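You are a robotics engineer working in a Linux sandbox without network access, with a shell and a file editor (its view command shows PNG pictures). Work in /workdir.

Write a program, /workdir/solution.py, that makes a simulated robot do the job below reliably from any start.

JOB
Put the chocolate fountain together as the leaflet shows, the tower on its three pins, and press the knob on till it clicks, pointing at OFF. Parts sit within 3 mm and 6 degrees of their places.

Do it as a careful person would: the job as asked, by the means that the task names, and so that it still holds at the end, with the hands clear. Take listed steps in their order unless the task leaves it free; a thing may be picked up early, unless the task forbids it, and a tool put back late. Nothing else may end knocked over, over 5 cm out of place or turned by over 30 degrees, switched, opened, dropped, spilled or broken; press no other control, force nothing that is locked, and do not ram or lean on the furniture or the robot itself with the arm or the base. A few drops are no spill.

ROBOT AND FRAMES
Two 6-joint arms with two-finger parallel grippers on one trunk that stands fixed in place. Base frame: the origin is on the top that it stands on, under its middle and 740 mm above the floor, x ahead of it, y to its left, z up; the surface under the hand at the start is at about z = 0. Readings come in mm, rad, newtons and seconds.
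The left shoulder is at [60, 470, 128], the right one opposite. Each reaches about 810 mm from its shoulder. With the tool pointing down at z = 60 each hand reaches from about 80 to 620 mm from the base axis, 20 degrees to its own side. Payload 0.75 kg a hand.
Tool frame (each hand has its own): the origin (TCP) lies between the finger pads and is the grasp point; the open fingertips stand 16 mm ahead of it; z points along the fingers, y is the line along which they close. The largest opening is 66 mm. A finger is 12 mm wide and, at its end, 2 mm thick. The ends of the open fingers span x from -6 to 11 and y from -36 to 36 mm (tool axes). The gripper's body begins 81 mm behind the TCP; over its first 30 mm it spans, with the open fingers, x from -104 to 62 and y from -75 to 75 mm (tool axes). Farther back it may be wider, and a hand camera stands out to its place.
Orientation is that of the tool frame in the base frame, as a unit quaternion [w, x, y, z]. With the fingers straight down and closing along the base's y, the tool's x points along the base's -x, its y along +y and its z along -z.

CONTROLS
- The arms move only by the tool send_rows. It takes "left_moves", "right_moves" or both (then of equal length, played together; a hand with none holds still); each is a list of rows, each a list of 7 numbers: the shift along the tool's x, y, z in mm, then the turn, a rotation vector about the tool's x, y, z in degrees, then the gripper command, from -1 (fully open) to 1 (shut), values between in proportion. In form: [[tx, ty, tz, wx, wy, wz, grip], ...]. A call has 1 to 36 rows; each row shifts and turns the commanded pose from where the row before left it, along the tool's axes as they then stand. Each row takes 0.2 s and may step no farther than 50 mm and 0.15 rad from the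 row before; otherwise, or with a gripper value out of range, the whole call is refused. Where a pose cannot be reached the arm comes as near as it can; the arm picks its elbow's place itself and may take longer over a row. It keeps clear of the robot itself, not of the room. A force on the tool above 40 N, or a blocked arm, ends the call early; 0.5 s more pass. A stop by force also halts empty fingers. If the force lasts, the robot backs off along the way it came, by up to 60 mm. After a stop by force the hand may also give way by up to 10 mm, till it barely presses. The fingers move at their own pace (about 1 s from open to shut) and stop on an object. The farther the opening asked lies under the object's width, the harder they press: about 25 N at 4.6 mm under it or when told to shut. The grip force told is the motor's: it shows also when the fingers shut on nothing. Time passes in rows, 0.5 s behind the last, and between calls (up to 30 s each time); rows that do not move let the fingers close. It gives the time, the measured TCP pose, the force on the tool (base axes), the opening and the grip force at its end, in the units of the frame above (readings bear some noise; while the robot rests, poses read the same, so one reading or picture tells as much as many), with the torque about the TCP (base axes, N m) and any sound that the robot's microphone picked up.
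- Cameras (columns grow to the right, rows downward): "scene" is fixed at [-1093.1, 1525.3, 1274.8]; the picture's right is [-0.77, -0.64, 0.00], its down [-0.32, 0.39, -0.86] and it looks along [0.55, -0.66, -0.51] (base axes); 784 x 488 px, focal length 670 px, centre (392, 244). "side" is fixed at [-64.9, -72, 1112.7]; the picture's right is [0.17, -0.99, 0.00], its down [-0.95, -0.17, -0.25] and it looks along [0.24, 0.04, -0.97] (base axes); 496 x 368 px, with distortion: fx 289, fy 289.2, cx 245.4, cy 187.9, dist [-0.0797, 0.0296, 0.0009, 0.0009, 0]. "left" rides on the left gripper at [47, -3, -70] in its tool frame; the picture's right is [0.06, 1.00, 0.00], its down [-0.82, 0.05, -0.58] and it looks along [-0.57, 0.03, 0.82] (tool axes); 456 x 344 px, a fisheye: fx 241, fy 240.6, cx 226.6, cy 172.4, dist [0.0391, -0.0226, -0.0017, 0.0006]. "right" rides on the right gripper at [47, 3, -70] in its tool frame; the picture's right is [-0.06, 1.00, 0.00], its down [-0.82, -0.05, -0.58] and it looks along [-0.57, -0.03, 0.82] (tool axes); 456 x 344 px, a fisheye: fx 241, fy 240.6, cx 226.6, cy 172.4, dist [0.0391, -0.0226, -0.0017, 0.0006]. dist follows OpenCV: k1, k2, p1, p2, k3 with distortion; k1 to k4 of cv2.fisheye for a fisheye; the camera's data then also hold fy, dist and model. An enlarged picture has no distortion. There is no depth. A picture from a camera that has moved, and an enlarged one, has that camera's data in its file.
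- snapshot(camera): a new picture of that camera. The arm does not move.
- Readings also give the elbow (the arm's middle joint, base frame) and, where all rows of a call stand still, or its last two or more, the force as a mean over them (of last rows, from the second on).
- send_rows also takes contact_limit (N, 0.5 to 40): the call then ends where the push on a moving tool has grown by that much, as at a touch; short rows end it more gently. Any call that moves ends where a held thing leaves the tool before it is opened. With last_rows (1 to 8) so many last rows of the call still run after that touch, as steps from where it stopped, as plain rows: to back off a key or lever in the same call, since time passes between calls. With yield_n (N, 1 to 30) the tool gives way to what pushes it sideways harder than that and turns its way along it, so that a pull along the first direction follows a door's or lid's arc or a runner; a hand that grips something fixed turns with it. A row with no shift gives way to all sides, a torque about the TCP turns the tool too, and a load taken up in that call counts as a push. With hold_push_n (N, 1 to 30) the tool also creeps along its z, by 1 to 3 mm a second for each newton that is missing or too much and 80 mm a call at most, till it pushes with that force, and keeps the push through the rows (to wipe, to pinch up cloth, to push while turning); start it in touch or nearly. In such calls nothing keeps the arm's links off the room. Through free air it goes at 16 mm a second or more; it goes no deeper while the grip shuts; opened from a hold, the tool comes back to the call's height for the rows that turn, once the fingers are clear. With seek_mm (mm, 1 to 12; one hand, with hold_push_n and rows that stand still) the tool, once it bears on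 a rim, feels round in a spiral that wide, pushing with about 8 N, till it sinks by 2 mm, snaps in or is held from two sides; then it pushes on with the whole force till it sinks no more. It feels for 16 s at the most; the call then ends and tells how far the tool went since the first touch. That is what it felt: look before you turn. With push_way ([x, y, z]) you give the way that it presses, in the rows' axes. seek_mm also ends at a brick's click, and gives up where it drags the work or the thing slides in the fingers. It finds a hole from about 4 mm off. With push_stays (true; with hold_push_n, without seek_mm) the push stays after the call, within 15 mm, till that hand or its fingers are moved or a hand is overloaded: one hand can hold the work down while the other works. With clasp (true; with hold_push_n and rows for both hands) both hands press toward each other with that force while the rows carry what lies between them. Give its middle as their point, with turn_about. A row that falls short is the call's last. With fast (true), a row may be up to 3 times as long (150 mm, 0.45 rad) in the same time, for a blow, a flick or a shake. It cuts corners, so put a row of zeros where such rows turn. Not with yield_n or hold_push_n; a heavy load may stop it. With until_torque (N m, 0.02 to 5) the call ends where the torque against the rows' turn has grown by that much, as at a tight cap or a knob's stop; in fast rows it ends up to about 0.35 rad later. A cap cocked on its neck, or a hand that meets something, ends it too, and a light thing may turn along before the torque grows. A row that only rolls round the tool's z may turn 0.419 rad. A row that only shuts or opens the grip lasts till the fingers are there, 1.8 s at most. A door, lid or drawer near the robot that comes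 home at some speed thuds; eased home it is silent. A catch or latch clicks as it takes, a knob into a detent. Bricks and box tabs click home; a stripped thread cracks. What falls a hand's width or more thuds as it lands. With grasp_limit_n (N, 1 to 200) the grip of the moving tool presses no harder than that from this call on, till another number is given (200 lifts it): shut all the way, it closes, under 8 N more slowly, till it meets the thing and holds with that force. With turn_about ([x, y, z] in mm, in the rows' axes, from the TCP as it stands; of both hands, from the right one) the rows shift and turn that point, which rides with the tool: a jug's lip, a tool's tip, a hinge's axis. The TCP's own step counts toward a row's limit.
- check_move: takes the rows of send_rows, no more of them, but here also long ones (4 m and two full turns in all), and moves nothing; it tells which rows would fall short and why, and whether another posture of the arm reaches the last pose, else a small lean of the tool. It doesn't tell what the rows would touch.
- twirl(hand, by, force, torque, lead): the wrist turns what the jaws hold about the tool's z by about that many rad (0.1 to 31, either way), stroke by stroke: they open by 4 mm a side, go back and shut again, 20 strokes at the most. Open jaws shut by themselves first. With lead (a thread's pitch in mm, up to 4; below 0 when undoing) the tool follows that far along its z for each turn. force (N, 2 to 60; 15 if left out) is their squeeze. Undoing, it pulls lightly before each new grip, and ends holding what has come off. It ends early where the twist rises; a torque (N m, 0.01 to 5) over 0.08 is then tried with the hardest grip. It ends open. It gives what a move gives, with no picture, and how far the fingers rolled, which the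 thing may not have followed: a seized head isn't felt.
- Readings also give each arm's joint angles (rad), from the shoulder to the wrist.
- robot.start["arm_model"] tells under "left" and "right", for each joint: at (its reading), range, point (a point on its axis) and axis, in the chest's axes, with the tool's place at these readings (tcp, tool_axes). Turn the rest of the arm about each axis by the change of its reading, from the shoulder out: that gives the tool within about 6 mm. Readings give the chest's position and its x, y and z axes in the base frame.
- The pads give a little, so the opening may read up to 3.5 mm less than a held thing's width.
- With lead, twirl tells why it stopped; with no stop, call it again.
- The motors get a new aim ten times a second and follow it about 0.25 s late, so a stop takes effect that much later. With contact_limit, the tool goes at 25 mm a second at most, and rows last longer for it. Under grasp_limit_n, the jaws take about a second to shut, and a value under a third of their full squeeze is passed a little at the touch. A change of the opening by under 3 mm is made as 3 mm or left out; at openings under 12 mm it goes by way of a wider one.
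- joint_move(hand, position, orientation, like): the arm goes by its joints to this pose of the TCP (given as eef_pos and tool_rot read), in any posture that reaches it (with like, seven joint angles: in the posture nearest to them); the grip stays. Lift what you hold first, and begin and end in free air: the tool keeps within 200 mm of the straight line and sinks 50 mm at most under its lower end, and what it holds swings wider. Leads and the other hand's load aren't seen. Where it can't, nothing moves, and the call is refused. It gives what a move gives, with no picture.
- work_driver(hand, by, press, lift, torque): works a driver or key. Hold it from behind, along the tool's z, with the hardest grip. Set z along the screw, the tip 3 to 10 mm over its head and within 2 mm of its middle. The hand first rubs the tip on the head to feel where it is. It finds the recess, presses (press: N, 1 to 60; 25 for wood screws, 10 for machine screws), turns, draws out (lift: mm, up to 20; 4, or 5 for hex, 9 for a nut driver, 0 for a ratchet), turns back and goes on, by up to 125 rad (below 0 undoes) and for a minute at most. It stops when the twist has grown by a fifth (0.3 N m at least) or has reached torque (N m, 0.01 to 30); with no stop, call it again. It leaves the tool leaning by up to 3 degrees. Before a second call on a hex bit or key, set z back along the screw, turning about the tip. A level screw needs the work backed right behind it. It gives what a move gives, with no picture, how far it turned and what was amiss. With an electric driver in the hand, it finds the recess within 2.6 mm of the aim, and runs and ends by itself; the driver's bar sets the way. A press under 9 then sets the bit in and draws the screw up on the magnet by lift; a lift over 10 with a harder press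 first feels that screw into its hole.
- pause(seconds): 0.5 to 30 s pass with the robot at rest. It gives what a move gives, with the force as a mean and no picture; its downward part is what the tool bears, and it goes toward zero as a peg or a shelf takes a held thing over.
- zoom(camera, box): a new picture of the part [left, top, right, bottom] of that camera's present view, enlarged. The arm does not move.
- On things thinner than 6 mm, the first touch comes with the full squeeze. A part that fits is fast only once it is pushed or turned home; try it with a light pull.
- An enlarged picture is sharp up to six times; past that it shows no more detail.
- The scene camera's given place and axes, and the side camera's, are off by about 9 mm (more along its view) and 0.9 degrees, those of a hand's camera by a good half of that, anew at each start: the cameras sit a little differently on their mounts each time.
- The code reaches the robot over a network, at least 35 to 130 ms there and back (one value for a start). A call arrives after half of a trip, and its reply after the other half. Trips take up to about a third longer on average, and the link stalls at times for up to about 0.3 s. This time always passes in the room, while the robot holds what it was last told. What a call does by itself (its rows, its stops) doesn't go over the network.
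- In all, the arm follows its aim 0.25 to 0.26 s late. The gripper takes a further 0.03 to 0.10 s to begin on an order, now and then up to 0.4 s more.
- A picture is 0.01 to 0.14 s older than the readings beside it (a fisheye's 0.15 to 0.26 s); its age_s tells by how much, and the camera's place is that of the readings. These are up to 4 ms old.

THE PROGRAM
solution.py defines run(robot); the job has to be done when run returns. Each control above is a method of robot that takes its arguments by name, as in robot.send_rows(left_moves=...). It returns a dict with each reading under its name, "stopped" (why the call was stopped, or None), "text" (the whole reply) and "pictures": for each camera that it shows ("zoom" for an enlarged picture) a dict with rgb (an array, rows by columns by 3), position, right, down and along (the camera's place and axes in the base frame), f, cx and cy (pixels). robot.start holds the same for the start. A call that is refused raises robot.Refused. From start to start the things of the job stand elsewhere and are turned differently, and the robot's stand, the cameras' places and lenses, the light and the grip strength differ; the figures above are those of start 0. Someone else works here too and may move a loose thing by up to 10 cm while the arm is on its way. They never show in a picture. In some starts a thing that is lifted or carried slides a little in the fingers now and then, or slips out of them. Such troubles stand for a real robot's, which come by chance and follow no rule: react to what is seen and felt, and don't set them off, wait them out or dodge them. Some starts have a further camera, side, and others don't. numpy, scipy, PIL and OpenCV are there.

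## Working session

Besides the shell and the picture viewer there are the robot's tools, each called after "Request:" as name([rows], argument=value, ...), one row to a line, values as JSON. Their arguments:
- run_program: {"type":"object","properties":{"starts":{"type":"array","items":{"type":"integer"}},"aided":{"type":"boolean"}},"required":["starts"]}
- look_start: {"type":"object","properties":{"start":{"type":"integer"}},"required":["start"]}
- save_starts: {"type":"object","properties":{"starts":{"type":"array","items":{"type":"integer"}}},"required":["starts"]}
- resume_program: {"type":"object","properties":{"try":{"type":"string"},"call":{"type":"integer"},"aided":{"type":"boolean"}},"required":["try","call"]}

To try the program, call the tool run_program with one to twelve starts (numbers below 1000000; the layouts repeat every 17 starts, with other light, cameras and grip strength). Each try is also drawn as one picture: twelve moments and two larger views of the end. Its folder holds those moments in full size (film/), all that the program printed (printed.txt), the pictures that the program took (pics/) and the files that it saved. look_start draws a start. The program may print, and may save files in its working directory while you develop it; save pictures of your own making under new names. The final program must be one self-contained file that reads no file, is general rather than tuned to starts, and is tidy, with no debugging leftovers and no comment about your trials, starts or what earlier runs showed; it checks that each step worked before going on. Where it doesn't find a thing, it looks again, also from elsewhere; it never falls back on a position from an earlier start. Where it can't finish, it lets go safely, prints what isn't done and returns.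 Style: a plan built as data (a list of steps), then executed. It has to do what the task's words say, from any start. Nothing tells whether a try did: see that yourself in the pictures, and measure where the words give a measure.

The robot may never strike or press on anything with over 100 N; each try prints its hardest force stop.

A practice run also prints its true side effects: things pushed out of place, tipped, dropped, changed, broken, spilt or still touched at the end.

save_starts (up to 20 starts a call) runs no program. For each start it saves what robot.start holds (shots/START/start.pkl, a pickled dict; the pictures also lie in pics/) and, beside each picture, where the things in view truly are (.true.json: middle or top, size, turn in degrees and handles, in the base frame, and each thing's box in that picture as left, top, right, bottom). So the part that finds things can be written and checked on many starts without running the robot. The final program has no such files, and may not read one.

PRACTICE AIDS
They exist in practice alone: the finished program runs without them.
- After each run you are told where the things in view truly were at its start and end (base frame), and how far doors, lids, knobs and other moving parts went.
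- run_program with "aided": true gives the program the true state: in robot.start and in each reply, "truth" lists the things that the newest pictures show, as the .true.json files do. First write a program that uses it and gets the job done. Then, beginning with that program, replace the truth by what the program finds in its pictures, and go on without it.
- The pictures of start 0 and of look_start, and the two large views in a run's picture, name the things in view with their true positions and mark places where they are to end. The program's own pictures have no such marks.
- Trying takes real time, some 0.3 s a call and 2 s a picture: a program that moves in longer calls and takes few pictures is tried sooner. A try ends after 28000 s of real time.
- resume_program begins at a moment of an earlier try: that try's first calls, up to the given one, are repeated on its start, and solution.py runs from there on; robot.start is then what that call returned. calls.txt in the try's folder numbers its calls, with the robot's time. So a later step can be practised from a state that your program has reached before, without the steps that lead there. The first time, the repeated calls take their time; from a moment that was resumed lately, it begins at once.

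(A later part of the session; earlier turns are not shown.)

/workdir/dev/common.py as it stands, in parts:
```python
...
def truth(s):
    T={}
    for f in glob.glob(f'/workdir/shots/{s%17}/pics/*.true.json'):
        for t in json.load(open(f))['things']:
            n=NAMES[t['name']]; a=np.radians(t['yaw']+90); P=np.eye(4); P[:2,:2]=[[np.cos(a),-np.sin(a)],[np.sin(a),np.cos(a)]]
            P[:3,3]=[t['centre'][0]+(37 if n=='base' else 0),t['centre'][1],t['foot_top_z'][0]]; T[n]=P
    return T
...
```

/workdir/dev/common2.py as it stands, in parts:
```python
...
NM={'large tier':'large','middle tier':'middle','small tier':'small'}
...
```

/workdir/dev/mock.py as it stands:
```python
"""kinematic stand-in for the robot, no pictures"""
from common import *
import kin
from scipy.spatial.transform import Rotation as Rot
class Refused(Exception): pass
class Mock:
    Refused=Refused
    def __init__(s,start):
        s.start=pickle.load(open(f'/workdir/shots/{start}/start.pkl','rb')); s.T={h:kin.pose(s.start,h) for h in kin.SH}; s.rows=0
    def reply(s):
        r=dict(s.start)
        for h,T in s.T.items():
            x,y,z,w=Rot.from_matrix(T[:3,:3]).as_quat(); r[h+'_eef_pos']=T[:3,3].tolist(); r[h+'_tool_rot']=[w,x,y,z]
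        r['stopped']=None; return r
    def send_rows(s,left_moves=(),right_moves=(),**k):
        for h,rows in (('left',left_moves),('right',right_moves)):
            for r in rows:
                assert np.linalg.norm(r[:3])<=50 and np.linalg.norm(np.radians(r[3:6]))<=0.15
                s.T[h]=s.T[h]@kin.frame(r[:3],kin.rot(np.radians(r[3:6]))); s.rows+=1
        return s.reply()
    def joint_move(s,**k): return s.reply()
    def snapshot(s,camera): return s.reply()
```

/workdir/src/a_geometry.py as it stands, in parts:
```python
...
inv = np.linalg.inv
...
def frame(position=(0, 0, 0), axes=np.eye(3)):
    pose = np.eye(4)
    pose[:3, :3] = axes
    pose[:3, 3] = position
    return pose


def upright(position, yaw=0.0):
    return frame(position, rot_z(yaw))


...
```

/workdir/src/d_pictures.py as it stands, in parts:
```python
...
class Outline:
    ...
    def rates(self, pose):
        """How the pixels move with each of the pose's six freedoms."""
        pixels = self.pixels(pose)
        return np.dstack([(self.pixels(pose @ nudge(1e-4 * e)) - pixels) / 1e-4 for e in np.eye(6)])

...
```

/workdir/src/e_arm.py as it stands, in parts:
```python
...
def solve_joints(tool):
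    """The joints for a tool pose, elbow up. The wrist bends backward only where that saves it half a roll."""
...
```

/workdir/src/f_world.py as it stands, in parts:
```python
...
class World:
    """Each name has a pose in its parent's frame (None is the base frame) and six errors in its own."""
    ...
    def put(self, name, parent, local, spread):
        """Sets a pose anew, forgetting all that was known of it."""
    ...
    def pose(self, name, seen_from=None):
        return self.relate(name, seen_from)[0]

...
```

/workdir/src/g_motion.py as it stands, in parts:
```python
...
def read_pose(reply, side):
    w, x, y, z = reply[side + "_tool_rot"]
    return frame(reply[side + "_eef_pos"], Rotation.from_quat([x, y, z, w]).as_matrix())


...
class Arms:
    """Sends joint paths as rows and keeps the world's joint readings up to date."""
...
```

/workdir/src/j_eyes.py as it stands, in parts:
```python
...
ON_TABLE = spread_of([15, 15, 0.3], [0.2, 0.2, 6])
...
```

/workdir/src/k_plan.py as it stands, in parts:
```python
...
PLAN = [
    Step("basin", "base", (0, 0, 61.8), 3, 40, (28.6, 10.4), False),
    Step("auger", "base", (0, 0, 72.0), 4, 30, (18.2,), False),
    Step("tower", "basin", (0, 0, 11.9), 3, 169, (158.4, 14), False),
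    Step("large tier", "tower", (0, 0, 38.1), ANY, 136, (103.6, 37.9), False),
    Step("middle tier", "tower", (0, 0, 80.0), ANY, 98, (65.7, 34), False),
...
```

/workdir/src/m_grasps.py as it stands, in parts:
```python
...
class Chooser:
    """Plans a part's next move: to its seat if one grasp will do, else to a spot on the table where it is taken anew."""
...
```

Request:
run_program(starts=[400,401,402,403,404,405,406,407,408])

```text
start 400: the program ran to its end; ended at 784 s after 407 calls; force stops 0; side effects: none; picture: runs/032_start400/film.png
truly, at the start (base frame, mm): fountain basin middle [277.0, 436.0, 17.0], turned -90.0 degrees; fountain auger middle [479.0, 297.0, 92.0], turned -91.0 degrees; fountain tower middle [617.0, 357.0, 83.0], turned -11.0 degrees; large fountain tier middle [160.0, -4.0, 19.0], turned 15.0 degrees; middle fountain tier middle [459.0, -1.0, 17.0], turned 11.0 degrees; small fountain tier middle [321.0, -219.0, 15.0], turned 133.0 degrees; fountain crown middle [494.0, -153.0, 14.0], turned 164.0 degrees; fountain knob middle [176.0, 237.0, 9.0], turned 101.0 degrees; fountain base middle [373.0, 150.0, 45.0], turned -90.0 degrees; auger stand middle [479.0, 297.0, 13.0], turned -91.0 degrees; leaflet middle [673.0, -138.0, 133.0], turned -93.0 degrees
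truly, at the end (base frame, mm): fountain basin middle [411.0, 150.0, 79.0], turned -91.0 degrees; fountain auger middle [410.0, 150.0, 152.0], turned -90.0 degrees; fountain tower middle [411.0, 150.0, 157.0], turned -91.0 degrees; large fountain tier middle [411.0, 150.0, 131.0], turned 75.0 degrees; middle fountain tier middle [410.0, 150.0, 171.0], turned -55.0 degrees; small fountain tier middle [411.0, 150.0, 207.0], turned 142.0 degrees; fountain crown middle [412.0, 150.0, 242.0], turned -148.0 degrees; fountain knob middle [298.0, 150.0, 39.0], turned -90.0 degrees
basin: the left arm stopped short: stopped in row 8 (left hand): the held thing left the tool; the commanded pose is now the measured one
The fountain is put together.

start 401: the program ran to its end; ended at 725 s after 380 calls; force stops 0; side effects: none; picture: runs/032_start401/film.png
truly, at the start (base frame, mm): fountain basin middle [253.0, 362.0, 17.0], turned -90.0 degrees; fountain auger middle [427.0, 292.0, 92.0], turned -80.0 degrees; fountain tower middle [426.0, 461.0, 83.0], turned -135.0 degrees; large fountain tier middle [173.0, -22.0, 19.0], turned 25.0 degrees; middle fountain tier middle [478.0, 127.0, 17.0], turned -11.0 degrees; small fountain tier middle [152.0, -226.0, 15.0], turned -14.0 degrees; fountain crown middle [286.0, -219.0, 14.0], turned 146.0 degrees; fountain knob middle [124.0, 320.0, 9.0], turned 69.0 degrees; auger stand middle [427.0, 292.0, 13.0], turned -80.0 degrees; leaflet middle [572.0, -200.0, 133.0], turned -87.0 degrees; fountain base middle [273.0, 150.0, 45.0], turned -90.0 degrees
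truly, at the end (base frame, mm): fountain basin middle [310.0, 151.0, 79.0], turned -90.0 degrees; fountain auger middle [310.0, 150.0, 152.0], turned -90.0 degrees; fountain tower middle [310.0, 151.0, 157.0], turned 150.0 degrees; large fountain tier middle [309.0, 151.0, 131.0], turned 55.0 degrees; middle fountain tier middle [309.0, 151.0, 171.0], turned 20.0 degrees; small fountain tier middle [310.0, 150.0, 207.0], turned -86.0 degrees; fountain crown middle [310.0, 151.0, 242.0], turned 94.0 degrees; fountain knob middle [198.0, 150.0, 39.0], turned -90.0 degrees
The fountain is put together.

start 402: the program ran to its end; ended at 760 s after 387 calls; force stops 0; side effects: none; picture: runs/032_start402/film.png
truly, at the start (base frame, mm): fountain basin middle [353.0, 436.0, 17.0], turned 93.0 degrees; fountain auger middle [575.0, 174.0, 92.0], turned -65.0 degrees; fountain tower middle [532.0, 444.0, 83.0], turned 22.0 degrees; large fountain tier middle [298.0, -44.0, 19.0], turned -85.0 degrees; middle fountain tier middle [440.0, -4.0, 17.0], turned -169.0 degrees; small fountain tier middle [267.0, -209.0, 15.0], turned -152.0 degrees; fountain crown middle [472.0, -125.0, 14.0], turned -167.0 degrees; fountain knob middle [213.0, 264.0, 9.0], turned -136.0 degrees; fountain base middle [373.0, 150.0, 45.0], turned -90.0 degrees; leaflet middle [632.0, -205.0, 133.0], turned -87.0 degrees; auger stand middle [575.0, 174.0, 13.0], turned -65.0 degrees
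truly, at the end (base frame, mm): fountain basin middle [410.0, 150.0, 79.0], turned 30.0 degrees; fountain auger middle [410.0, 150.0, 152.0], turned -90.0 degrees; fountain tower middle [410.0, 150.0, 157.0], turned 31.0 degrees; large fountain tier middle [411.0, 150.0, 131.0], turned -54.0 degrees; middle fountain tier middle [411.0, 150.0, 171.0], turned -148.0 degrees; small fountain tier middle [410.0, 150.0, 207.0], turned -131.0 degrees; fountain crown middle [410.0, 150.0, 242.0], turned -167.0 degrees; fountain knob middle [298.0, 150.0, 39.0], turned -90.0 degrees
middle tier: the middle tier is not where it was
middle tier: the left arm cannot reach along its line
The fountain is put together.

start 403: the program ran to its end; ended at 724 s after 379 calls; force stops 0; side effects: none; picture: runs/032_start403/film.png
truly, at the start (base frame, mm): fountain basin middle [342.0, 450.0, 17.0], turned -80.0 degrees; fountain auger middle [579.0, 237.0, 92.0], turned -78.0 degrees; fountain tower middle [612.0, 362.0, 83.0], turned 176.0 degrees; large fountain tier middle [239.0, -43.0, 19.0], turned -104.0 degrees; middle fountain tier middle [434.0, -86.0, 17.0], turned -75.0 degrees; small fountain tier middle [229.0, -203.0, 15.0], turned -80.0 degrees; fountain crown middle [346.0, -212.0, 14.0], turned 162.0 degrees; fountain knob middle [174.0, 216.0, 9.0], turned -64.0 degrees; fountain base middle [373.0, 150.0, 45.0], turned -90.0 degrees; leaflet middle [651.0, -144.0, 133.0], turned -89.0 degrees; auger stand middle [579.0, 237.0, 13.0], turned -78.0 degrees
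truly, at the end (base frame, mm): fountain basin middle [411.0, 150.0, 79.0], turned -90.0 degrees; fountain auger middle [410.0, 150.0, 152.0], turned -90.0 degrees; fountain tower middle [411.0, 150.0, 157.0], turned 150.0 degrees; large fountain tier middle [411.0, 151.0, 131.0], turned -53.0 degrees; middle fountain tier middle [411.0, 150.0, 171.0], turned -75.0 degrees; small fountain tier middle [410.0, 150.0, 207.0], turned -42.0 degrees; fountain crown middle [411.0, 151.0, 242.0], turned 171.0 degrees; fountain knob middle [298.0, 150.0, 39.0], turned -90.0 degrees
The fountain is put together.

start 404: the program ran to its end; ended at 731 s after 385 calls; force stops 0; side effects: none; picture: runs/032_start404/film.png
truly, at the start (base frame, mm): fountain basin middle [322.0, 412.0, 17.0], turned 57.0 degrees; fountain auger middle [503.0, 306.0, 92.0], turned -82.0 degrees; fountain tower middle [508.0, 455.0, 83.0], turned 17.0 degrees; large fountain tier middle [183.0, -22.0, 19.0], turned 12.0 degrees; middle fountain tier middle [571.0, 171.0, 17.0], turned -72.0 degrees; small fountain tier middle [304.0, -206.0, 15.0], turned 24.0 degrees; fountain crown middle [449.0, -160.0, 14.0], turned -20.0 degrees; fountain knob middle [251.0, 256.0, 9.0], turned -21.0 degrees; fountain base middle [373.0, 150.0, 45.0], turned -90.0 degrees; auger stand middle [503.0, 306.0, 13.0], turned -82.0 degrees; leaflet middle [645.0, -181.0, 133.0], turned -79.0 degrees
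truly, at the end (base frame, mm): fountain basin middle [410.0, 149.0, 79.0], turned 30.0 degrees; fountain auger middle [410.0, 150.0, 152.0], turned -90.0 degrees; fountain tower middle [410.0, 149.0, 157.0], turned 29.0 degrees; large fountain tier middle [410.0, 149.0, 131.0], turned 81.0 degrees; middle fountain tier middle [410.0, 150.0, 171.0], turned -53.0 degrees; small fountain tier middle [411.0, 149.0, 207.0], turned 33.0 degrees; fountain crown middle [410.0, 149.0, 242.0], turned -4.0 degrees; fountain knob middle [298.0, 150.0, 39.0], turned -90.0 degrees
The fountain is put together.

start 405: the program ran to its end; ended at 719 s after 377 calls; force stops 0; side effects: none; picture: runs/032_start405/film.png
truly, at the start (base frame, mm): fountain basin middle [361.0, 517.0, 17.0], turned -109.0 degrees; fountain auger middle [547.0, 203.0, 92.0], turned -72.0 degrees; fountain tower middle [379.0, 312.0, 83.0], turned -9.0 degrees; large fountain tier middle [130.0, 76.0, 19.0], turned -92.0 degrees; middle fountain tier middle [470.0, -84.0, 17.0], turned 83.0 degrees; small fountain tier middle [191.0, -173.0, 15.0], turned 48.0 degrees; fountain crown middle [474.0, -211.0, 14.0], turned 14.0 degrees; fountain knob middle [230.0, 180.0, 9.0], turned -179.0 degrees; fountain base middle [373.0, 150.0, 45.0], turned -90.0 degrees; auger stand middle [547.0, 203.0, 13.0], turned -72.0 degrees; leaflet middle [665.0, -155.0, 133.0], turned -91.0 degrees
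truly, at the end (base frame, mm): fountain basin middle [410.0, 150.0, 79.0], turned 150.0 degrees; fountain auger middle [410.0, 150.0, 152.0], turned -90.0 degrees; fountain tower middle [409.0, 150.0, 157.0], turned 30.0 degrees; large fountain tier middle [409.0, 150.0, 131.0], turned -12.0 degrees; middle fountain tier middle [409.0, 150.0, 171.0], turned 83.0 degrees; small fountain tier middle [409.0, 150.0, 207.0], turned 108.0 degrees; fountain crown middle [409.0, 150.0, 242.0], turned 53.0 degrees; fountain knob middle [298.0, 150.0, 39.0], turned -90.0 degrees
The fountain is put together.

start 406: the program ran to its end; ended at 778 s after 414 calls; force stops 0; side effects: none; picture: runs/032_start406/film.png
truly, at the start (base frame, mm): fountain basin middle [305.0, 457.0, 17.0], turned 81.0 degrees; fountain auger middle [550.0, 201.0, 92.0], turned -66.0 degrees; fountain tower middle [604.0, 335.0, 83.0], turned -130.0 degrees; large fountain tier middle [360.0, -8.0, 19.0], turned -98.0 degrees; middle fountain tier middle [210.0, -14.0, 17.0], turned 176.0 degrees; small fountain tier middle [345.0, -183.0, 15.0], turned -71.0 degrees; fountain crown middle [133.0, -137.0, 14.0], turned -124.0 degrees; fountain knob middle [488.0, -12.0, 9.0], turned 145.0 degrees; fountain base middle [373.0, 150.0, 45.0], turned -90.0 degrees; leaflet middle [682.0, -178.0, 133.0], turned -90.0 degrees
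truly, at the end (base frame, mm): fountain basin middle [410.0, 150.0, 79.0], turned 30.0 degrees; fountain auger middle [410.0, 150.0, 152.0], turned -89.0 degrees; fountain tower middle [410.0, 149.0, 157.0], turned 150.0 degrees; large fountain tier middle [410.0, 149.0, 131.0], turned -114.0 degrees; middle fountain tier middle [410.0, 149.0, 171.0], turned -113.0 degrees; small fountain tier middle [410.0, 149.0, 207.0], turned -41.0 degrees; fountain crown middle [410.0, 149.0, 242.0], turned -44.0 degrees; fountain knob middle [298.0, 150.0, 39.0], turned -89.0 degrees
middle tier: the left arm stopped short: stopped in row 10 (left hand): the held thing left the tool; the commanded pose is now the measured one
The fountain is put together.

start 407: the program ran to its end; ended at 827 s after 422 calls; force stops 0; side effects: none; picture: runs/032_start407/film.png
truly, at the start (base frame, mm): fountain basin middle [321.0, 444.0, 17.0], turned 50.0 degrees; fountain auger middle [506.0, 282.0, 92.0], turned -96.0 degrees; fountain tower middle [657.0, 294.0, 83.0], turned -160.0 degrees; large fountain tier middle [286.0, -42.0, 19.0], turned -120.0 degrees; middle fountain tier middle [468.0, -10.0, 17.0], turned -69.0 degrees; small fountain tier middle [276.0, -210.0, 15.0], turned 34.0 degrees; fountain crown middle [431.0, -144.0, 14.0], turned -134.0 degrees; fountain knob middle [117.0, 192.0, 9.0], turned -132.0 degrees; auger stand middle [506.0, 282.0, 13.0], turned -96.0 degrees; fountain base middle [373.0, 150.0, 45.0], turned -90.0 degrees; leaflet middle [664.0, -132.0, 133.0], turned -85.0 degrees
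truly, at the end (base frame, mm): fountain basin middle [411.0, 151.0, 79.0], turned 30.0 degrees; fountain auger middle [410.0, 150.0, 152.0], turned -90.0 degrees; fountain tower middle [411.0, 151.0, 157.0], turned 150.0 degrees; large fountain tier middle [411.0, 151.0, 131.0], turned -97.0 degrees; middle fountain tier middle [411.0, 151.0, 171.0], turned -109.0 degrees; small fountain tier middle [412.0, 150.0, 207.0], turned 64.0 degrees; fountain crown middle [411.0, 151.0, 242.0], turned -124.0 degrees; fountain knob middle [298.0, 150.0, 39.0], turned -90.0 degrees
knob: the knob is not where it was
The fountain is put together.

start 408: the program ran to its end; ended at 764 s after 390 calls; force stops 0; side effects: none; picture: runs/032_start408/film.png
truly, at the start (base frame, mm): fountain basin middle [373.0, 396.0, 17.0], turned -70.0 degrees; fountain auger middle [445.0, 225.0, 92.0], turned -90.0 degrees; fountain tower middle [553.0, 165.0, 83.0], turned 122.0 degrees; large fountain tier middle [159.0, -112.0, 19.0], turned -93.0 degrees; middle fountain tier middle [405.0, -104.0, 17.0], turned -99.0 degrees; small fountain tier middle [326.0, -229.0, 15.0], turned 85.0 degrees; fountain crown middle [73.0, -240.0, 14.0], turned -112.0 degrees; fountain knob middle [188.0, 212.0, 9.0], turned -153.0 degrees; fountain base middle [323.0, 100.0, 45.0], turned -90.0 degrees; auger stand middle [445.0, 225.0, 13.0], turned -90.0 degrees; leaflet middle [606.0, -175.0, 133.0], turned -86.0 degrees
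truly, at the end (base frame, mm): fountain basin middle [360.0, 100.0, 79.0], turned -90.0 degrees; fountain auger middle [360.0, 100.0, 152.0], turned -90.0 degrees; fountain tower middle [360.0, 101.0, 157.0], turned 150.0 degrees; large fountain tier middle [360.0, 100.0, 131.0], turned -43.0 degrees; middle fountain tier middle [360.0, 100.0, 171.0], turned -119.0 degrees; small fountain tier middle [360.0, 100.0, 207.0], turned 27.0 degrees; fountain crown middle [360.0, 100.0, 242.0], turned 156.0 degrees; fountain knob middle [248.0, 100.0, 39.0], turned -90.0 degrees
knob: the knob is not where it was
knob: the left arm cannot reach along its line
The fountain is put together.
```

Request:
run_program(starts=[409,410,411,412,413,414,415,416])

```text
start 409: the program ran to its end; ended at 799 s after 408 calls; force stops 0; side effects: none; picture: runs/033_start409/film.png
truly, at the start (base frame, mm): fountain basin middle [305.0, 447.0, 17.0], turned 149.0 degrees; fountain auger middle [395.0, 275.0, 92.0], turned -90.0 degrees; fountain tower middle [531.0, 248.0, 83.0], turned -102.0 degrees; large fountain tier middle [174.0, -37.0, 19.0], turned 173.0 degrees; middle fountain tier middle [327.0, -35.0, 17.0], turned -108.0 degrees; small fountain tier middle [96.0, -179.0, 15.0], turned -150.0 degrees; fountain crown middle [381.0, -180.0, 14.0], turned 70.0 degrees; fountain knob middle [66.0, 162.0, 9.0], turned -27.0 degrees; leaflet middle [558.0, -95.0, 133.0], turned -92.0 degrees; fountain base middle [273.0, 150.0, 45.0], turned -90.0 degrees; auger stand middle [395.0, 275.0, 13.0], turned -90.0 degrees
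truly, at the end (base frame, mm): fountain basin middle [310.0, 150.0, 79.0], turned 150.0 degrees; fountain auger middle [310.0, 150.0, 152.0], turned -90.0 degrees; fountain tower middle [309.0, 149.0, 157.0], turned -90.0 degrees; large fountain tier middle [310.0, 149.0, 131.0], turned -168.0 degrees; middle fountain tier middle [310.0, 149.0, 171.0], turned -156.0 degrees; small fountain tier middle [310.0, 149.0, 207.0], turned 129.0 degrees; fountain crown middle [309.0, 150.0, 242.0], turned 49.0 degrees; fountain knob middle [198.0, 150.0, 39.0], turned -90.0 degrees
The fountain is put together.

start 410: the program ran to its end; ended at 766 s after 396 calls; force stops 0; side effects: none; picture: runs/033_start410/film.png
truly, at the start (base frame, mm): fountain basin middle [280.0, 441.0, 17.0], turned 172.0 degrees; fountain auger middle [553.0, 274.0, 92.0], turned -115.0 degrees; fountain tower middle [459.0, 413.0, 83.0], turned 47.0 degrees; large fountain tier middle [313.0, -31.0, 19.0], turned -77.0 degrees; middle fountain tier middle [569.0, 140.0, 17.0], turned 106.0 degrees; small fountain tier middle [460.0, -11.0, 15.0], turned 57.0 degrees; fountain crown middle [452.0, -204.0, 14.0], turned 49.0 degrees; fountain knob middle [186.0, 228.0, 9.0], turned -91.0 degrees; leaflet middle [658.0, -216.0, 133.0], turned -86.0 degrees; fountain base middle [373.0, 150.0, 45.0], turned -90.0 degrees; auger stand middle [553.0, 274.0, 13.0], turned -115.0 degrees
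truly, at the end (base frame, mm): fountain basin middle [409.0, 150.0, 79.0], turned 150.0 degrees; fountain auger middle [410.0, 150.0, 152.0], turned -90.0 degrees; fountain tower middle [409.0, 150.0, 157.0], turned 30.0 degrees; large fountain tier middle [409.0, 150.0, 131.0], turned -47.0 degrees; middle fountain tier middle [409.0, 150.0, 171.0], turned 146.0 degrees; small fountain tier middle [409.0, 150.0, 207.0], turned 47.0 degrees; fountain crown middle [409.0, 150.0, 242.0], turned 80.0 degrees; fountain knob middle [298.0, 150.0, 39.0], turned -91.0 degrees
The fountain is put together.

start 411: the program ran to its end; ended at 846 s after 421 calls; force stops 0; side effects: none; picture: runs/033_start411/film.png
truly, at the start (base frame, mm): fountain basin middle [191.0, 312.0, 17.0], turned 172.0 degrees; fountain auger middle [356.0, 250.0, 92.0], turned -70.0 degrees; fountain tower middle [448.0, 374.0, 83.0], turned 73.0 degrees; large fountain tier middle [144.0, -57.0, 19.0], turned 173.0 degrees; middle fountain tier middle [289.0, -104.0, 17.0], turned -77.0 degrees; small fountain tier middle [-6.0, -144.0, 15.0], turned 162.0 degrees; fountain crown middle [116.0, -331.0, 14.0], turned 98.0 degrees; fountain knob middle [47.0, 212.0, 9.0], turned 50.0 degrees; auger stand middle [356.0, 250.0, 13.0], turned -70.0 degrees; leaflet middle [514.0, -267.0, 133.0], turned -87.0 degrees; fountain base middle [223.0, 100.0, 45.0], turned -90.0 degrees
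truly, at the end (base frame, mm): fountain basin middle [261.0, 100.0, 79.0], turned 150.0 degrees; fountain auger middle [260.0, 100.0, 152.0], turned -90.0 degrees; fountain tower middle [261.0, 100.0, 157.0], turned 30.0 degrees; large fountain tier middle [261.0, 100.0, 131.0], turned 132.0 degrees; middle fountain tier middle [261.0, 100.0, 171.0], turned -108.0 degrees; small fountain tier middle [261.0, 100.0, 207.0], turned 90.0 degrees; fountain crown middle [261.0, 100.0, 242.0], turned -14.0 degrees; fountain knob middle [148.0, 100.0, 39.0], turned -92.0 degrees; leaflet middle [514.0, -267.0, 133.0], turned -87.0 degrees
basin: the basin is not where it was
knob: the left arm stopped short: left hand out of reach, approached as far as the arm can
The fountain is put together.

start 412: the program ran to its end; ended at 820 s after 424 calls; force stops 0; side effects: none; picture: runs/033_start412/film.png
truly, at the start (base frame, mm): fountain basin middle [282.0, 432.0, 17.0], turned -32.0 degrees; fountain auger middle [577.0, 204.0, 92.0], turned -92.0 degrees; fountain tower middle [674.0, 424.0, 83.0], turned -24.0 degrees; large fountain tier middle [305.0, -65.0, 19.0], turned -7.0 degrees; middle fountain tier middle [456.0, -13.0, 17.0], turned 86.0 degrees; small fountain tier middle [343.0, -207.0, 15.0], turned 37.0 degrees; fountain crown middle [492.0, -183.0, 14.0], turned -151.0 degrees; fountain knob middle [579.0, 322.0, 9.0], turned 177.0 degrees; fountain base middle [373.0, 150.0, 45.0], turned -90.0 degrees; leaflet middle [662.0, -108.0, 133.0], turned -87.0 degrees; auger stand middle [577.0, 204.0, 13.0], turned -92.0 degrees
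truly, at the end (base frame, mm): fountain basin middle [409.0, 150.0, 79.0], turned -90.0 degrees; fountain auger middle [410.0, 150.0, 152.0], turned -88.0 degrees; fountain tower middle [410.0, 149.0, 157.0], turned -90.0 degrees; large fountain tier middle [410.0, 149.0, 131.0], turned 12.0 degrees; middle fountain tier middle [410.0, 149.0, 171.0], turned 26.0 degrees; small fountain tier middle [410.0, 149.0, 207.0], turned 36.0 degrees; fountain crown middle [410.0, 149.0, 242.0], turned -104.0 degrees; fountain knob middle [298.0, 150.0, 39.0], turned -90.0 degrees
knob: the knob is not where it was
The fountain is put together.

start 413: the program ran to its end; ended at 721 s after 382 calls; force stops 0; side effects: none; picture: runs/033_start413/film.png
truly, at the start (base frame, mm): fountain basin middle [263.0, 432.0, 17.0], turned -55.0 degrees; fountain auger middle [520.0, 287.0, 92.0], turned -75.0 degrees; fountain tower middle [485.0, 465.0, 83.0], turned -117.0 degrees; large fountain tier middle [291.0, -9.0, 19.0], turned -83.0 degrees; middle fountain tier middle [437.0, -29.0, 17.0], turned -96.0 degrees; small fountain tier middle [250.0, -164.0, 15.0], turned -123.0 degrees; fountain crown middle [417.0, -172.0, 14.0], turned -37.0 degrees; fountain knob middle [193.0, 195.0, 9.0], turned -65.0 degrees; fountain base middle [373.0, 150.0, 45.0], turned -90.0 degrees; auger stand middle [520.0, 287.0, 13.0], turned -75.0 degrees; leaflet middle [655.0, -208.0, 133.0], turned -97.0 degrees
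truly, at the end (base frame, mm): fountain basin middle [410.0, 150.0, 79.0], turned -90.0 degrees; fountain auger middle [410.0, 150.0, 152.0], turned -90.0 degrees; fountain tower middle [410.0, 150.0, 157.0], turned -90.0 degrees; large fountain tier middle [410.0, 150.0, 131.0], turned -92.0 degrees; middle fountain tier middle [410.0, 149.0, 171.0], turned -133.0 degrees; small fountain tier middle [410.0, 150.0, 207.0], turned -93.0 degrees; fountain crown middle [410.0, 150.0, 242.0], turned -17.0 degrees; fountain knob middle [298.0, 150.0, 39.0], turned -91.0 degrees
basin: the left arm stopped short: stopped in row 9 (left hand): the held thing left the tool; the commanded pose is now the measured one
The fountain is put together.

start 414: the program ran to its end; ended at 791 s after 410 calls; force stops 0; side effects: none; picture: runs/033_start414/film.png
truly, at the start (base frame, mm): fountain basin middle [287.0, 464.0, 17.0], turned 5.0 degrees; fountain auger middle [557.0, 157.0, 92.0], turned -53.0 degrees; fountain tower middle [606.0, 478.0, 83.0], turned 3.0 degrees; large fountain tier middle [362.0, -17.0, 19.0], turned -8.0 degrees; middle fountain tier middle [499.0, -98.0, 17.0], turned -89.0 degrees; small fountain tier middle [229.0, -178.0, 15.0], turned -9.0 degrees; fountain crown middle [401.0, -240.0, 14.0], turned 54.0 degrees; fountain knob middle [196.0, 254.0, 9.0], turned -53.0 degrees; fountain base middle [373.0, 150.0, 45.0], turned -90.0 degrees; auger stand middle [557.0, 157.0, 13.0], turned -53.0 degrees; leaflet middle [669.0, -150.0, 133.0], turned -90.0 degrees
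truly, at the end (base frame, mm): fountain basin middle [410.0, 150.0, 79.0], turned 29.0 degrees; fountain auger middle [410.0, 150.0, 152.0], turned -93.0 degrees; fountain tower middle [410.0, 149.0, 157.0], turned -91.0 degrees; large fountain tier middle [411.0, 149.0, 131.0], turned -59.0 degrees; middle fountain tier middle [410.0, 149.0, 171.0], turned -100.0 degrees; small fountain tier middle [410.0, 150.0, 207.0], turned 44.0 degrees; fountain crown middle [411.0, 149.0, 242.0], turned 124.0 degrees; fountain knob middle [298.0, 150.0, 39.0], turned -90.0 degrees
basin: the left arm stopped short: stopped in row 10 (left hand): the held thing left the tool; the commanded pose is now the measured one
basin: the left arm stopped short: stopped in row 8 (left hand): the held thing left the tool; the commanded pose is now the measured one
The fountain is put together.

start 415: the program ran to its end; ended at 845 s after 433 calls; force stops 0; side effects: none; picture: runs/033_start415/film.png
truly, at the start (base frame, mm): fountain basin middle [259.0, 402.0, 17.0], turned 9.0 degrees; fountain auger middle [557.0, 247.0, 92.0], turned -76.0 degrees; fountain tower middle [539.0, 370.0, 83.0], turned -85.0 degrees; large fountain tier middle [237.0, -37.0, 19.0], turned 141.0 degrees; middle fountain tier middle [440.0, -71.0, 17.0], turned 82.0 degrees; small fountain tier middle [336.0, -231.0, 15.0], turned 155.0 degrees; fountain crown middle [447.0, -257.0, 14.0], turned 2.0 degrees; fountain knob middle [161.0, 219.0, 9.0], turned 3.0 degrees; fountain base middle [373.0, 150.0, 45.0], turned -90.0 degrees; auger stand middle [557.0, 247.0, 13.0], turned -76.0 degrees; leaflet middle [636.0, -62.0, 133.0], turned -91.0 degrees
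truly, at the end (base frame, mm): fountain basin middle [410.0, 150.0, 79.0], turned 30.0 degrees; fountain auger middle [410.0, 150.0, 152.0], turned -90.0 degrees; fountain tower middle [410.0, 150.0, 157.0], turned -89.0 degrees; large fountain tier middle [411.0, 151.0, 131.0], turned -178.0 degrees; middle fountain tier middle [410.0, 150.0, 171.0], turned 93.0 degrees; small fountain tier middle [411.0, 150.0, 207.0], turned 176.0 degrees; fountain crown middle [410.0, 150.0, 242.0], turned 52.0 degrees; fountain knob middle [298.0, 150.0, 39.0], turned -89.0 degrees
middle tier: the middle tier is not where it was
The fountain is put together.

start 416: the program ran to its end; ended at 764 s after 397 calls; force stops 0; side effects: none; picture: runs/033_start416/film.png
truly, at the start (base frame, mm): fountain basin middle [297.0, 272.0, 17.0], turned -6.0 degrees; fountain auger middle [454.0, 179.0, 92.0], turned -90.0 degrees; fountain tower middle [584.0, 180.0, 83.0], turned -122.0 degrees; large fountain tier middle [246.0, -159.0, 19.0], turned -12.0 degrees; middle fountain tier middle [395.0, -212.0, 17.0], turned -98.0 degrees; small fountain tier middle [136.0, -335.0, 15.0], turned 138.0 degrees; fountain crown middle [451.0, -333.0, 14.0], turned -25.0 degrees; fountain knob middle [108.0, 145.0, 9.0], turned -96.0 degrees; fountain base middle [323.0, 0.0, 45.0], turned -90.0 degrees; auger stand middle [454.0, 179.0, 13.0], turned -90.0 degrees; leaflet middle [622.0, -271.0, 133.0], turned -94.0 degrees
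truly, at the end (base frame, mm): fountain basin middle [360.0, 0.0, 79.0], turned 30.0 degrees; fountain auger middle [360.0, 0.0, 152.0], turned -89.0 degrees; fountain tower middle [361.0, 0.0, 157.0], turned 150.0 degrees; large fountain tier middle [361.0, 0.0, 131.0], turned -43.0 degrees; middle fountain tier middle [361.0, 0.0, 171.0], turned -109.0 degrees; small fountain tier middle [361.0, -1.0, 207.0], turned -3.0 degrees; fountain crown middle [360.0, 0.0, 242.0], turned -26.0 degrees; fountain knob middle [248.0, 0.0, 39.0], turned -90.0 degrees
The fountain is put together.
```

```bash
cd /workdir; cp solution.py old/final_033.py; cp -r src old/src_033; cat dev/t15.py; cat dev/common2.py; python - <<'E'
import sys; sys.path.insert(0,'/workdir/dev')
from common2 import *
for s in range(17):
    T=truth(s); R=Mock(s); 
    print(s, T[NM.get('base','base')][:2,3].round(), [np.round(R.start['arm_model'][k]['point'][1]).tolist() for k in ('left','right')], np.round(R.start['chest position']))
E
```

```text
from common2 import *
for s in map(int,sys.argv[1:]):
    W=layout(s); out=[]; t=time.time()
    for st in PLAN:
        for k in range(3):
            try: m=Chooser(W,st,None).choose()
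            except Trouble: out.append(f'{st.part[:4]}:NONE'); W.put(st.part,None,W.pose(st.onto)@upright(st.seat,0),ON_TABLE); break
            z=m.grasp.pose[:3]
            out.append(f"{st.part[:2]}:{m.grasp.side[0]}{m.cost:.1f}t{np.degrees(np.arcsin(-z[2,0])):.0f}"+('' if m.onto else '>(%d,%d)'%tuple(m.seat[:2,3])))
            W.put(st.part,None,W.pose(m.onto)@m.seat,ON_TABLE)
            if m.onto: break
    print(s,round(time.time()-t),' '.join(out),flush=True)
from common import *
from mock import Mock
G=load(*[f.split('/')[-1][:-3] for f in sorted(glob.glob('/workdir/src/[a-y]_*.py'))]); G['log']=lambda *a,**k:None; globals().update(G)
NM={'large tier':'large','middle tier':'middle','small tier':'small'}
def layout(s):
    T=truth(s); T['leaflet']=T['leaflet']@frame((-96.5,0,0))
    R=Mock(s%17); W=World(); A=Arms(R,W); W.surveyed=True
    for n in BULKS: W.put(n,None,T[NM.get(n,n)],ON_TABLE)
    return W
0 [360. 100.] [[60.0, 470.0, 0.0], [60.0, -470.0, 0.0]] [ -0.  -0. 128.]
1 [310. 150.] [[60.0, 470.0, 0.0], [60.0, -470.0, 0.0]] [ -0.  -0. 128.]
2 [410. 150.] [[60.0, 470.0, 0.0], [60.0, -470.0, 0.0]] [ -0.   0. 128.]
3 [260. 100.] [[60.0, 470.0, 0.0], [60.0, -470.0, 0.0]] [ -0.   0. 128.]
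4 [410. 150.] [[60.0, 470.0, 0.0], [60.0, -470.0, 0.0]] [  0.   0. 128.]
5 [410. 150.] [[60.0, 470.0, 0.0], [60.0, -470.0, 0.0]] [ -0.   0. 128.]
6 [410. 150.] [[60.0, 470.0, 0.0], [60.0, -470.0, 0.0]] [ -0.   0. 128.]
7 [410. 150.] [[60.0, 470.0, 0.0], [60.0, -470.0, 0.0]] [  0.   0. 128.]
8 [360.   0.] [[60.0, 470.0, 0.0], [60.0, -470.0, 0.0]] [  0.   0. 128.]
9 [410. 150.] [[60.0, 470.0, 0.0], [60.0, -470.0, 0.0]] [ -0.  -0. 128.]
10 [310. 150.] [[60.0, 470.0, 0.0], [60.0, -470.0, 0.0]] [  0.   0. 128.]
11 [410. 150.] [[60.0, 470.0, 0.0], [60.0, -470.0, 0.0]] [  0.   0. 128.]
12 [410. 150.] [[60.0, 470.0, 0.0], [60.0, -470.0, 0.0]] [  0.   0. 128.]
13 [410. 150.] [[60.0, 470.0, 0.0], [60.0, -470.0, 0.0]] [ -0.  -0. 128.]
14 [410. 150.] [[60.0, 470.0, 0.0], [60.0, -470.0, 0.0]] [  0.   0. 128.]
15 [410. 150.] [[60.0, 470.0, 0.0], [60.0, -470.0, 0.0]] [  0.   0. 128.]
16 [410. 150.] [[60.0, 470.0, 0.0], [60.0, -470.0, 0.0]] [  0.   0. 128.]
```

```bash
cd /workdir/dev; cat > t30.py <<'E'
from common2 import *
for x in (210,260,310,360,410,460,510):
    row=[]
    for y in (-150,-50,0,50,100,150,200):
        R=Mock(4); W=World(); A=Arms(R,W); W.surveyed=True
        W.put('base',None,upright((x,y,0)),ON_TABLE); W.put('leaflet',None,upright((x+170,y-330,0)),ON_TABLE)
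        out=''
        for st in PLAN:
            W.put(st.part,None,upright((300,430,0)),ON_TABLE)
            c=Chooser(W,st,None); r=c.rates(c.goals[:3],st.height,behind).min()
            out+='X' if r==np.inf else str(min(9,int(r)))
            W.put(st.part,None,W.pose(st.onto)@upright(st.seat,0),ON_TABLE)
        row.append(out)
    print(x,' '.join(row),flush=True)
E
time python t30.py
```

```text
210 0001000X 0001000X 0001000X 0001000X 0001000X 0001000X 0001000X
260 0001000X 00010008 0001000X 00010008 00010007 0001000X 0001000X
310 00000002 00000004 00010005 00000004 00000004 00000002 00000002
360 00000001 00000002 00000002 00000002 00000002 00000001 00000001
410 00000001 00000001 00000001 00000001 00000001 00000001 00000001
460 00000001 00000001 10000001 00000001 00000001 00000001 00000001
510 00000001 10000001 X0111101 10000001 00000001 00000001 00000001
real	2m46.208s
user	2m45.667s
sys	0m0.087s
```

```bash
cd /workdir/dev; python - <<'E'
from common2 import *
R=Mock(3)
for s in ('left','right'):
    m=R.start['arm_model'][s]; print(s,np.round(m['range'],3).tolist(), np.round(m['at'],2))
print(R.start['left_joint angles'], solve_joints(inv(frame((60,470,128)))@read_pose(R.start,'left')))
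E
grep -rn "TROUBLE\|move knob\|out of reach" ../runs/0{29,30}_start309/log.txt | cut -c1-220; cat ../runs/033_start411/calls.txt | tail -75 | cut -c1-150 | head -60
```

```text
left [[-3.054, 3.054], [-1.815, 1.222], [0.0, 0.0], [0.035, 3.107], [-3.054, 3.054], [-1.833, 2.199], [-3.054, 3.054]] [ 0.67 -0.02  0.    1.42 -0.    1.75  0.67]
right [[-3.054, 3.054], [-1.815, 1.222], [0.0, 0.0], [0.035, 3.107], [-3.054, 3.054], [-1.833, 2.199], [-3.054, 3.054]] [-0.   -0.06  0.    1.48  0.    1.73 -0.01]
[0.67, -0.016, 0.0, 1.417, -0.002, 1.749, 0.668] [-0.67 -0.02  1.42  0.    1.75 -0.67]
../runs/030_start309/log.txt:262:201 TROUBLE the middle tier is not where it was
../runs/030_start309/log.txt:419:327 move knob left 19.07 None [505. 440.   0.] [-0.42 -0.07 -0.91]
../runs/030_start309/log.txt:434:345 move knob left 9.85 base [-112.1    0.    30.3] [ 0.01 -0.84 -0.55]
../runs/030_start309/log.txt:447:365 TROUBLE the left arm cannot reach along its line
../runs/030_start309/log.txt:450:368 move knob left 18.08 None [540. 370.   0.] [ 0.15 -0.81 -0.57]
../runs/030_start309/log.txt:459:379 move knob left 10.15 base [-112.1    0.    30.3] [ 0.43  0.7  -0.57]
347 689.4 s zoom
348 693.2 s send_rows
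349 693.3 s zoom
350 693.7 s zoom
351 695.3 s send_rows
352 699.6 s send_rows
353 699.9 s zoom
354 700.0 s zoom
355 709.2 s send_rows
356 712.6 s send_rows
357 714.1 s send_rows
358 714.2 s zoom
359 717.4 s send_rows
360 717.5 s zoom
361 720.2 s send_rows
362 721.7 s send_rows
363 723.3 s send_rows
364 724.8 s send_rows
365 724.9 s zoom
366 726.4 s send_rows
367 729.9 s send_rows
368 730.0 s zoom
369 739.0 s send_rows
370 746.9 s send_rows
371 751.3 s send_rows
372 759.2 s send_rows
373 759.3 s zoom
374 759.8 s zoom
375 760.1 s zoom
376 760.4 s zoom
377 763.1 s send_rows
378 764.7 s pause
379 765.5 s joint_move
380 767.0 s send_rows
381 767.1 s zoom
382 777.0 s send_rows
383 780.3 s send_rows
384 788.1 s send_rows
385 788.3 s zoom
386 788.8 s zoom
387 789.2 s zoom
388 789.6 s zoom
389 792.9 s send_rows
390 793.0 s zoom
391 793.5 s zoom
392 793.8 s zoom
393 794.2 s zoom
394 796.3 s send_rows
395 797.8 s send_rows
396 799.3 s send_rows
397 800.9 s send_rows
398 802.3 s send_rows
399 804.5 s send_rows
400 804.7 s snapshot
401 805.1 s zoom
402 805.4 s zoom
403 805.7 s zoom
404 807.8 s send_rows
405 809.8 s send_rows
406 809.9 s snapshot
```

View /workdir/runs/033_start411/film.png

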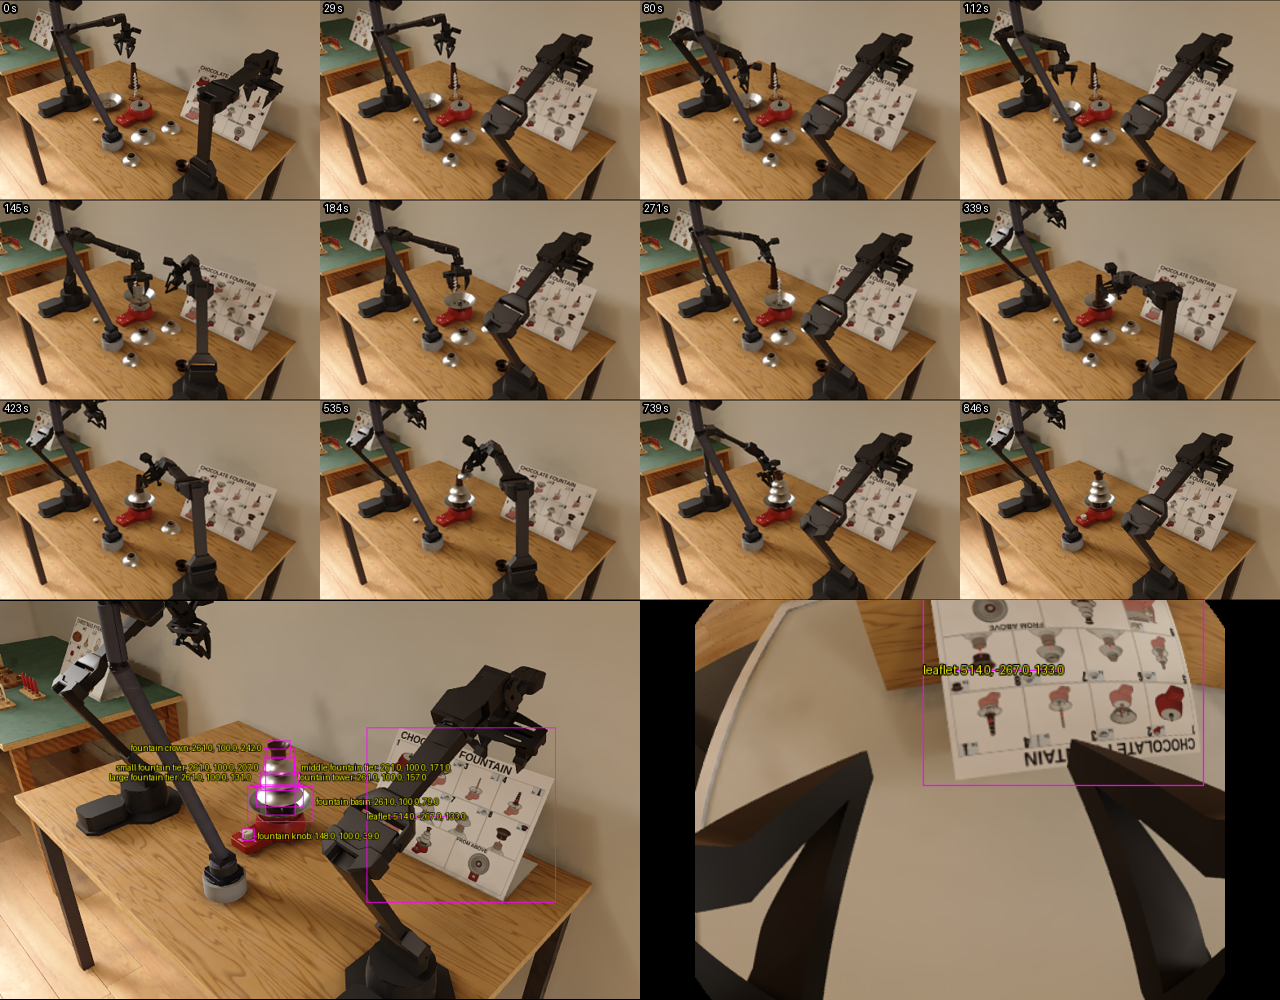

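```bash
cd /workdir; ls . dev old | head -120; grep -ln "check_move" -r dev old runs/*/calls.txt 2>/dev/null | head; cat runs/033_start411/printed.txt
```

```text
.:
build.py
dev
old
pics
runs
shots
solution.py
src
start0
v

dev:
__pycache__
armdata.pkl
b2.py
bench.py
calib.py
calib2.py
common.py
common2.py
ed.py
f.py
kin.py
l.sh
m.py
mock.py
over.py
p1.py
rig.py
run.py
s.sh
sheet.py
spot2.py
t1.py
t10.py
t11.py
t12.py
t13.py
t14.py
t15.py
t16.py
t17.py
t18.py
t19.py
t2.py
t20.py
t21.py
t22.py
t23.py
t24.py
t25.py
t26.py
t27.py
t3.py
t30.py
t4.py
t5.py
t6.py
t7.py
t8.py
t9.py

old:
final_033.py
k_grasps.py
m_plan.py
n_worker0.py
src_029
src_031
src_033
runs/003_start3/calls.txt
runs/008_start2/calls.txt
runs/009_start3/calls.txt
basin: the basin is not where it was
knob: the left arm stopped short: left hand out of reach, approached as far as the arm can
The fountain is put together.
```

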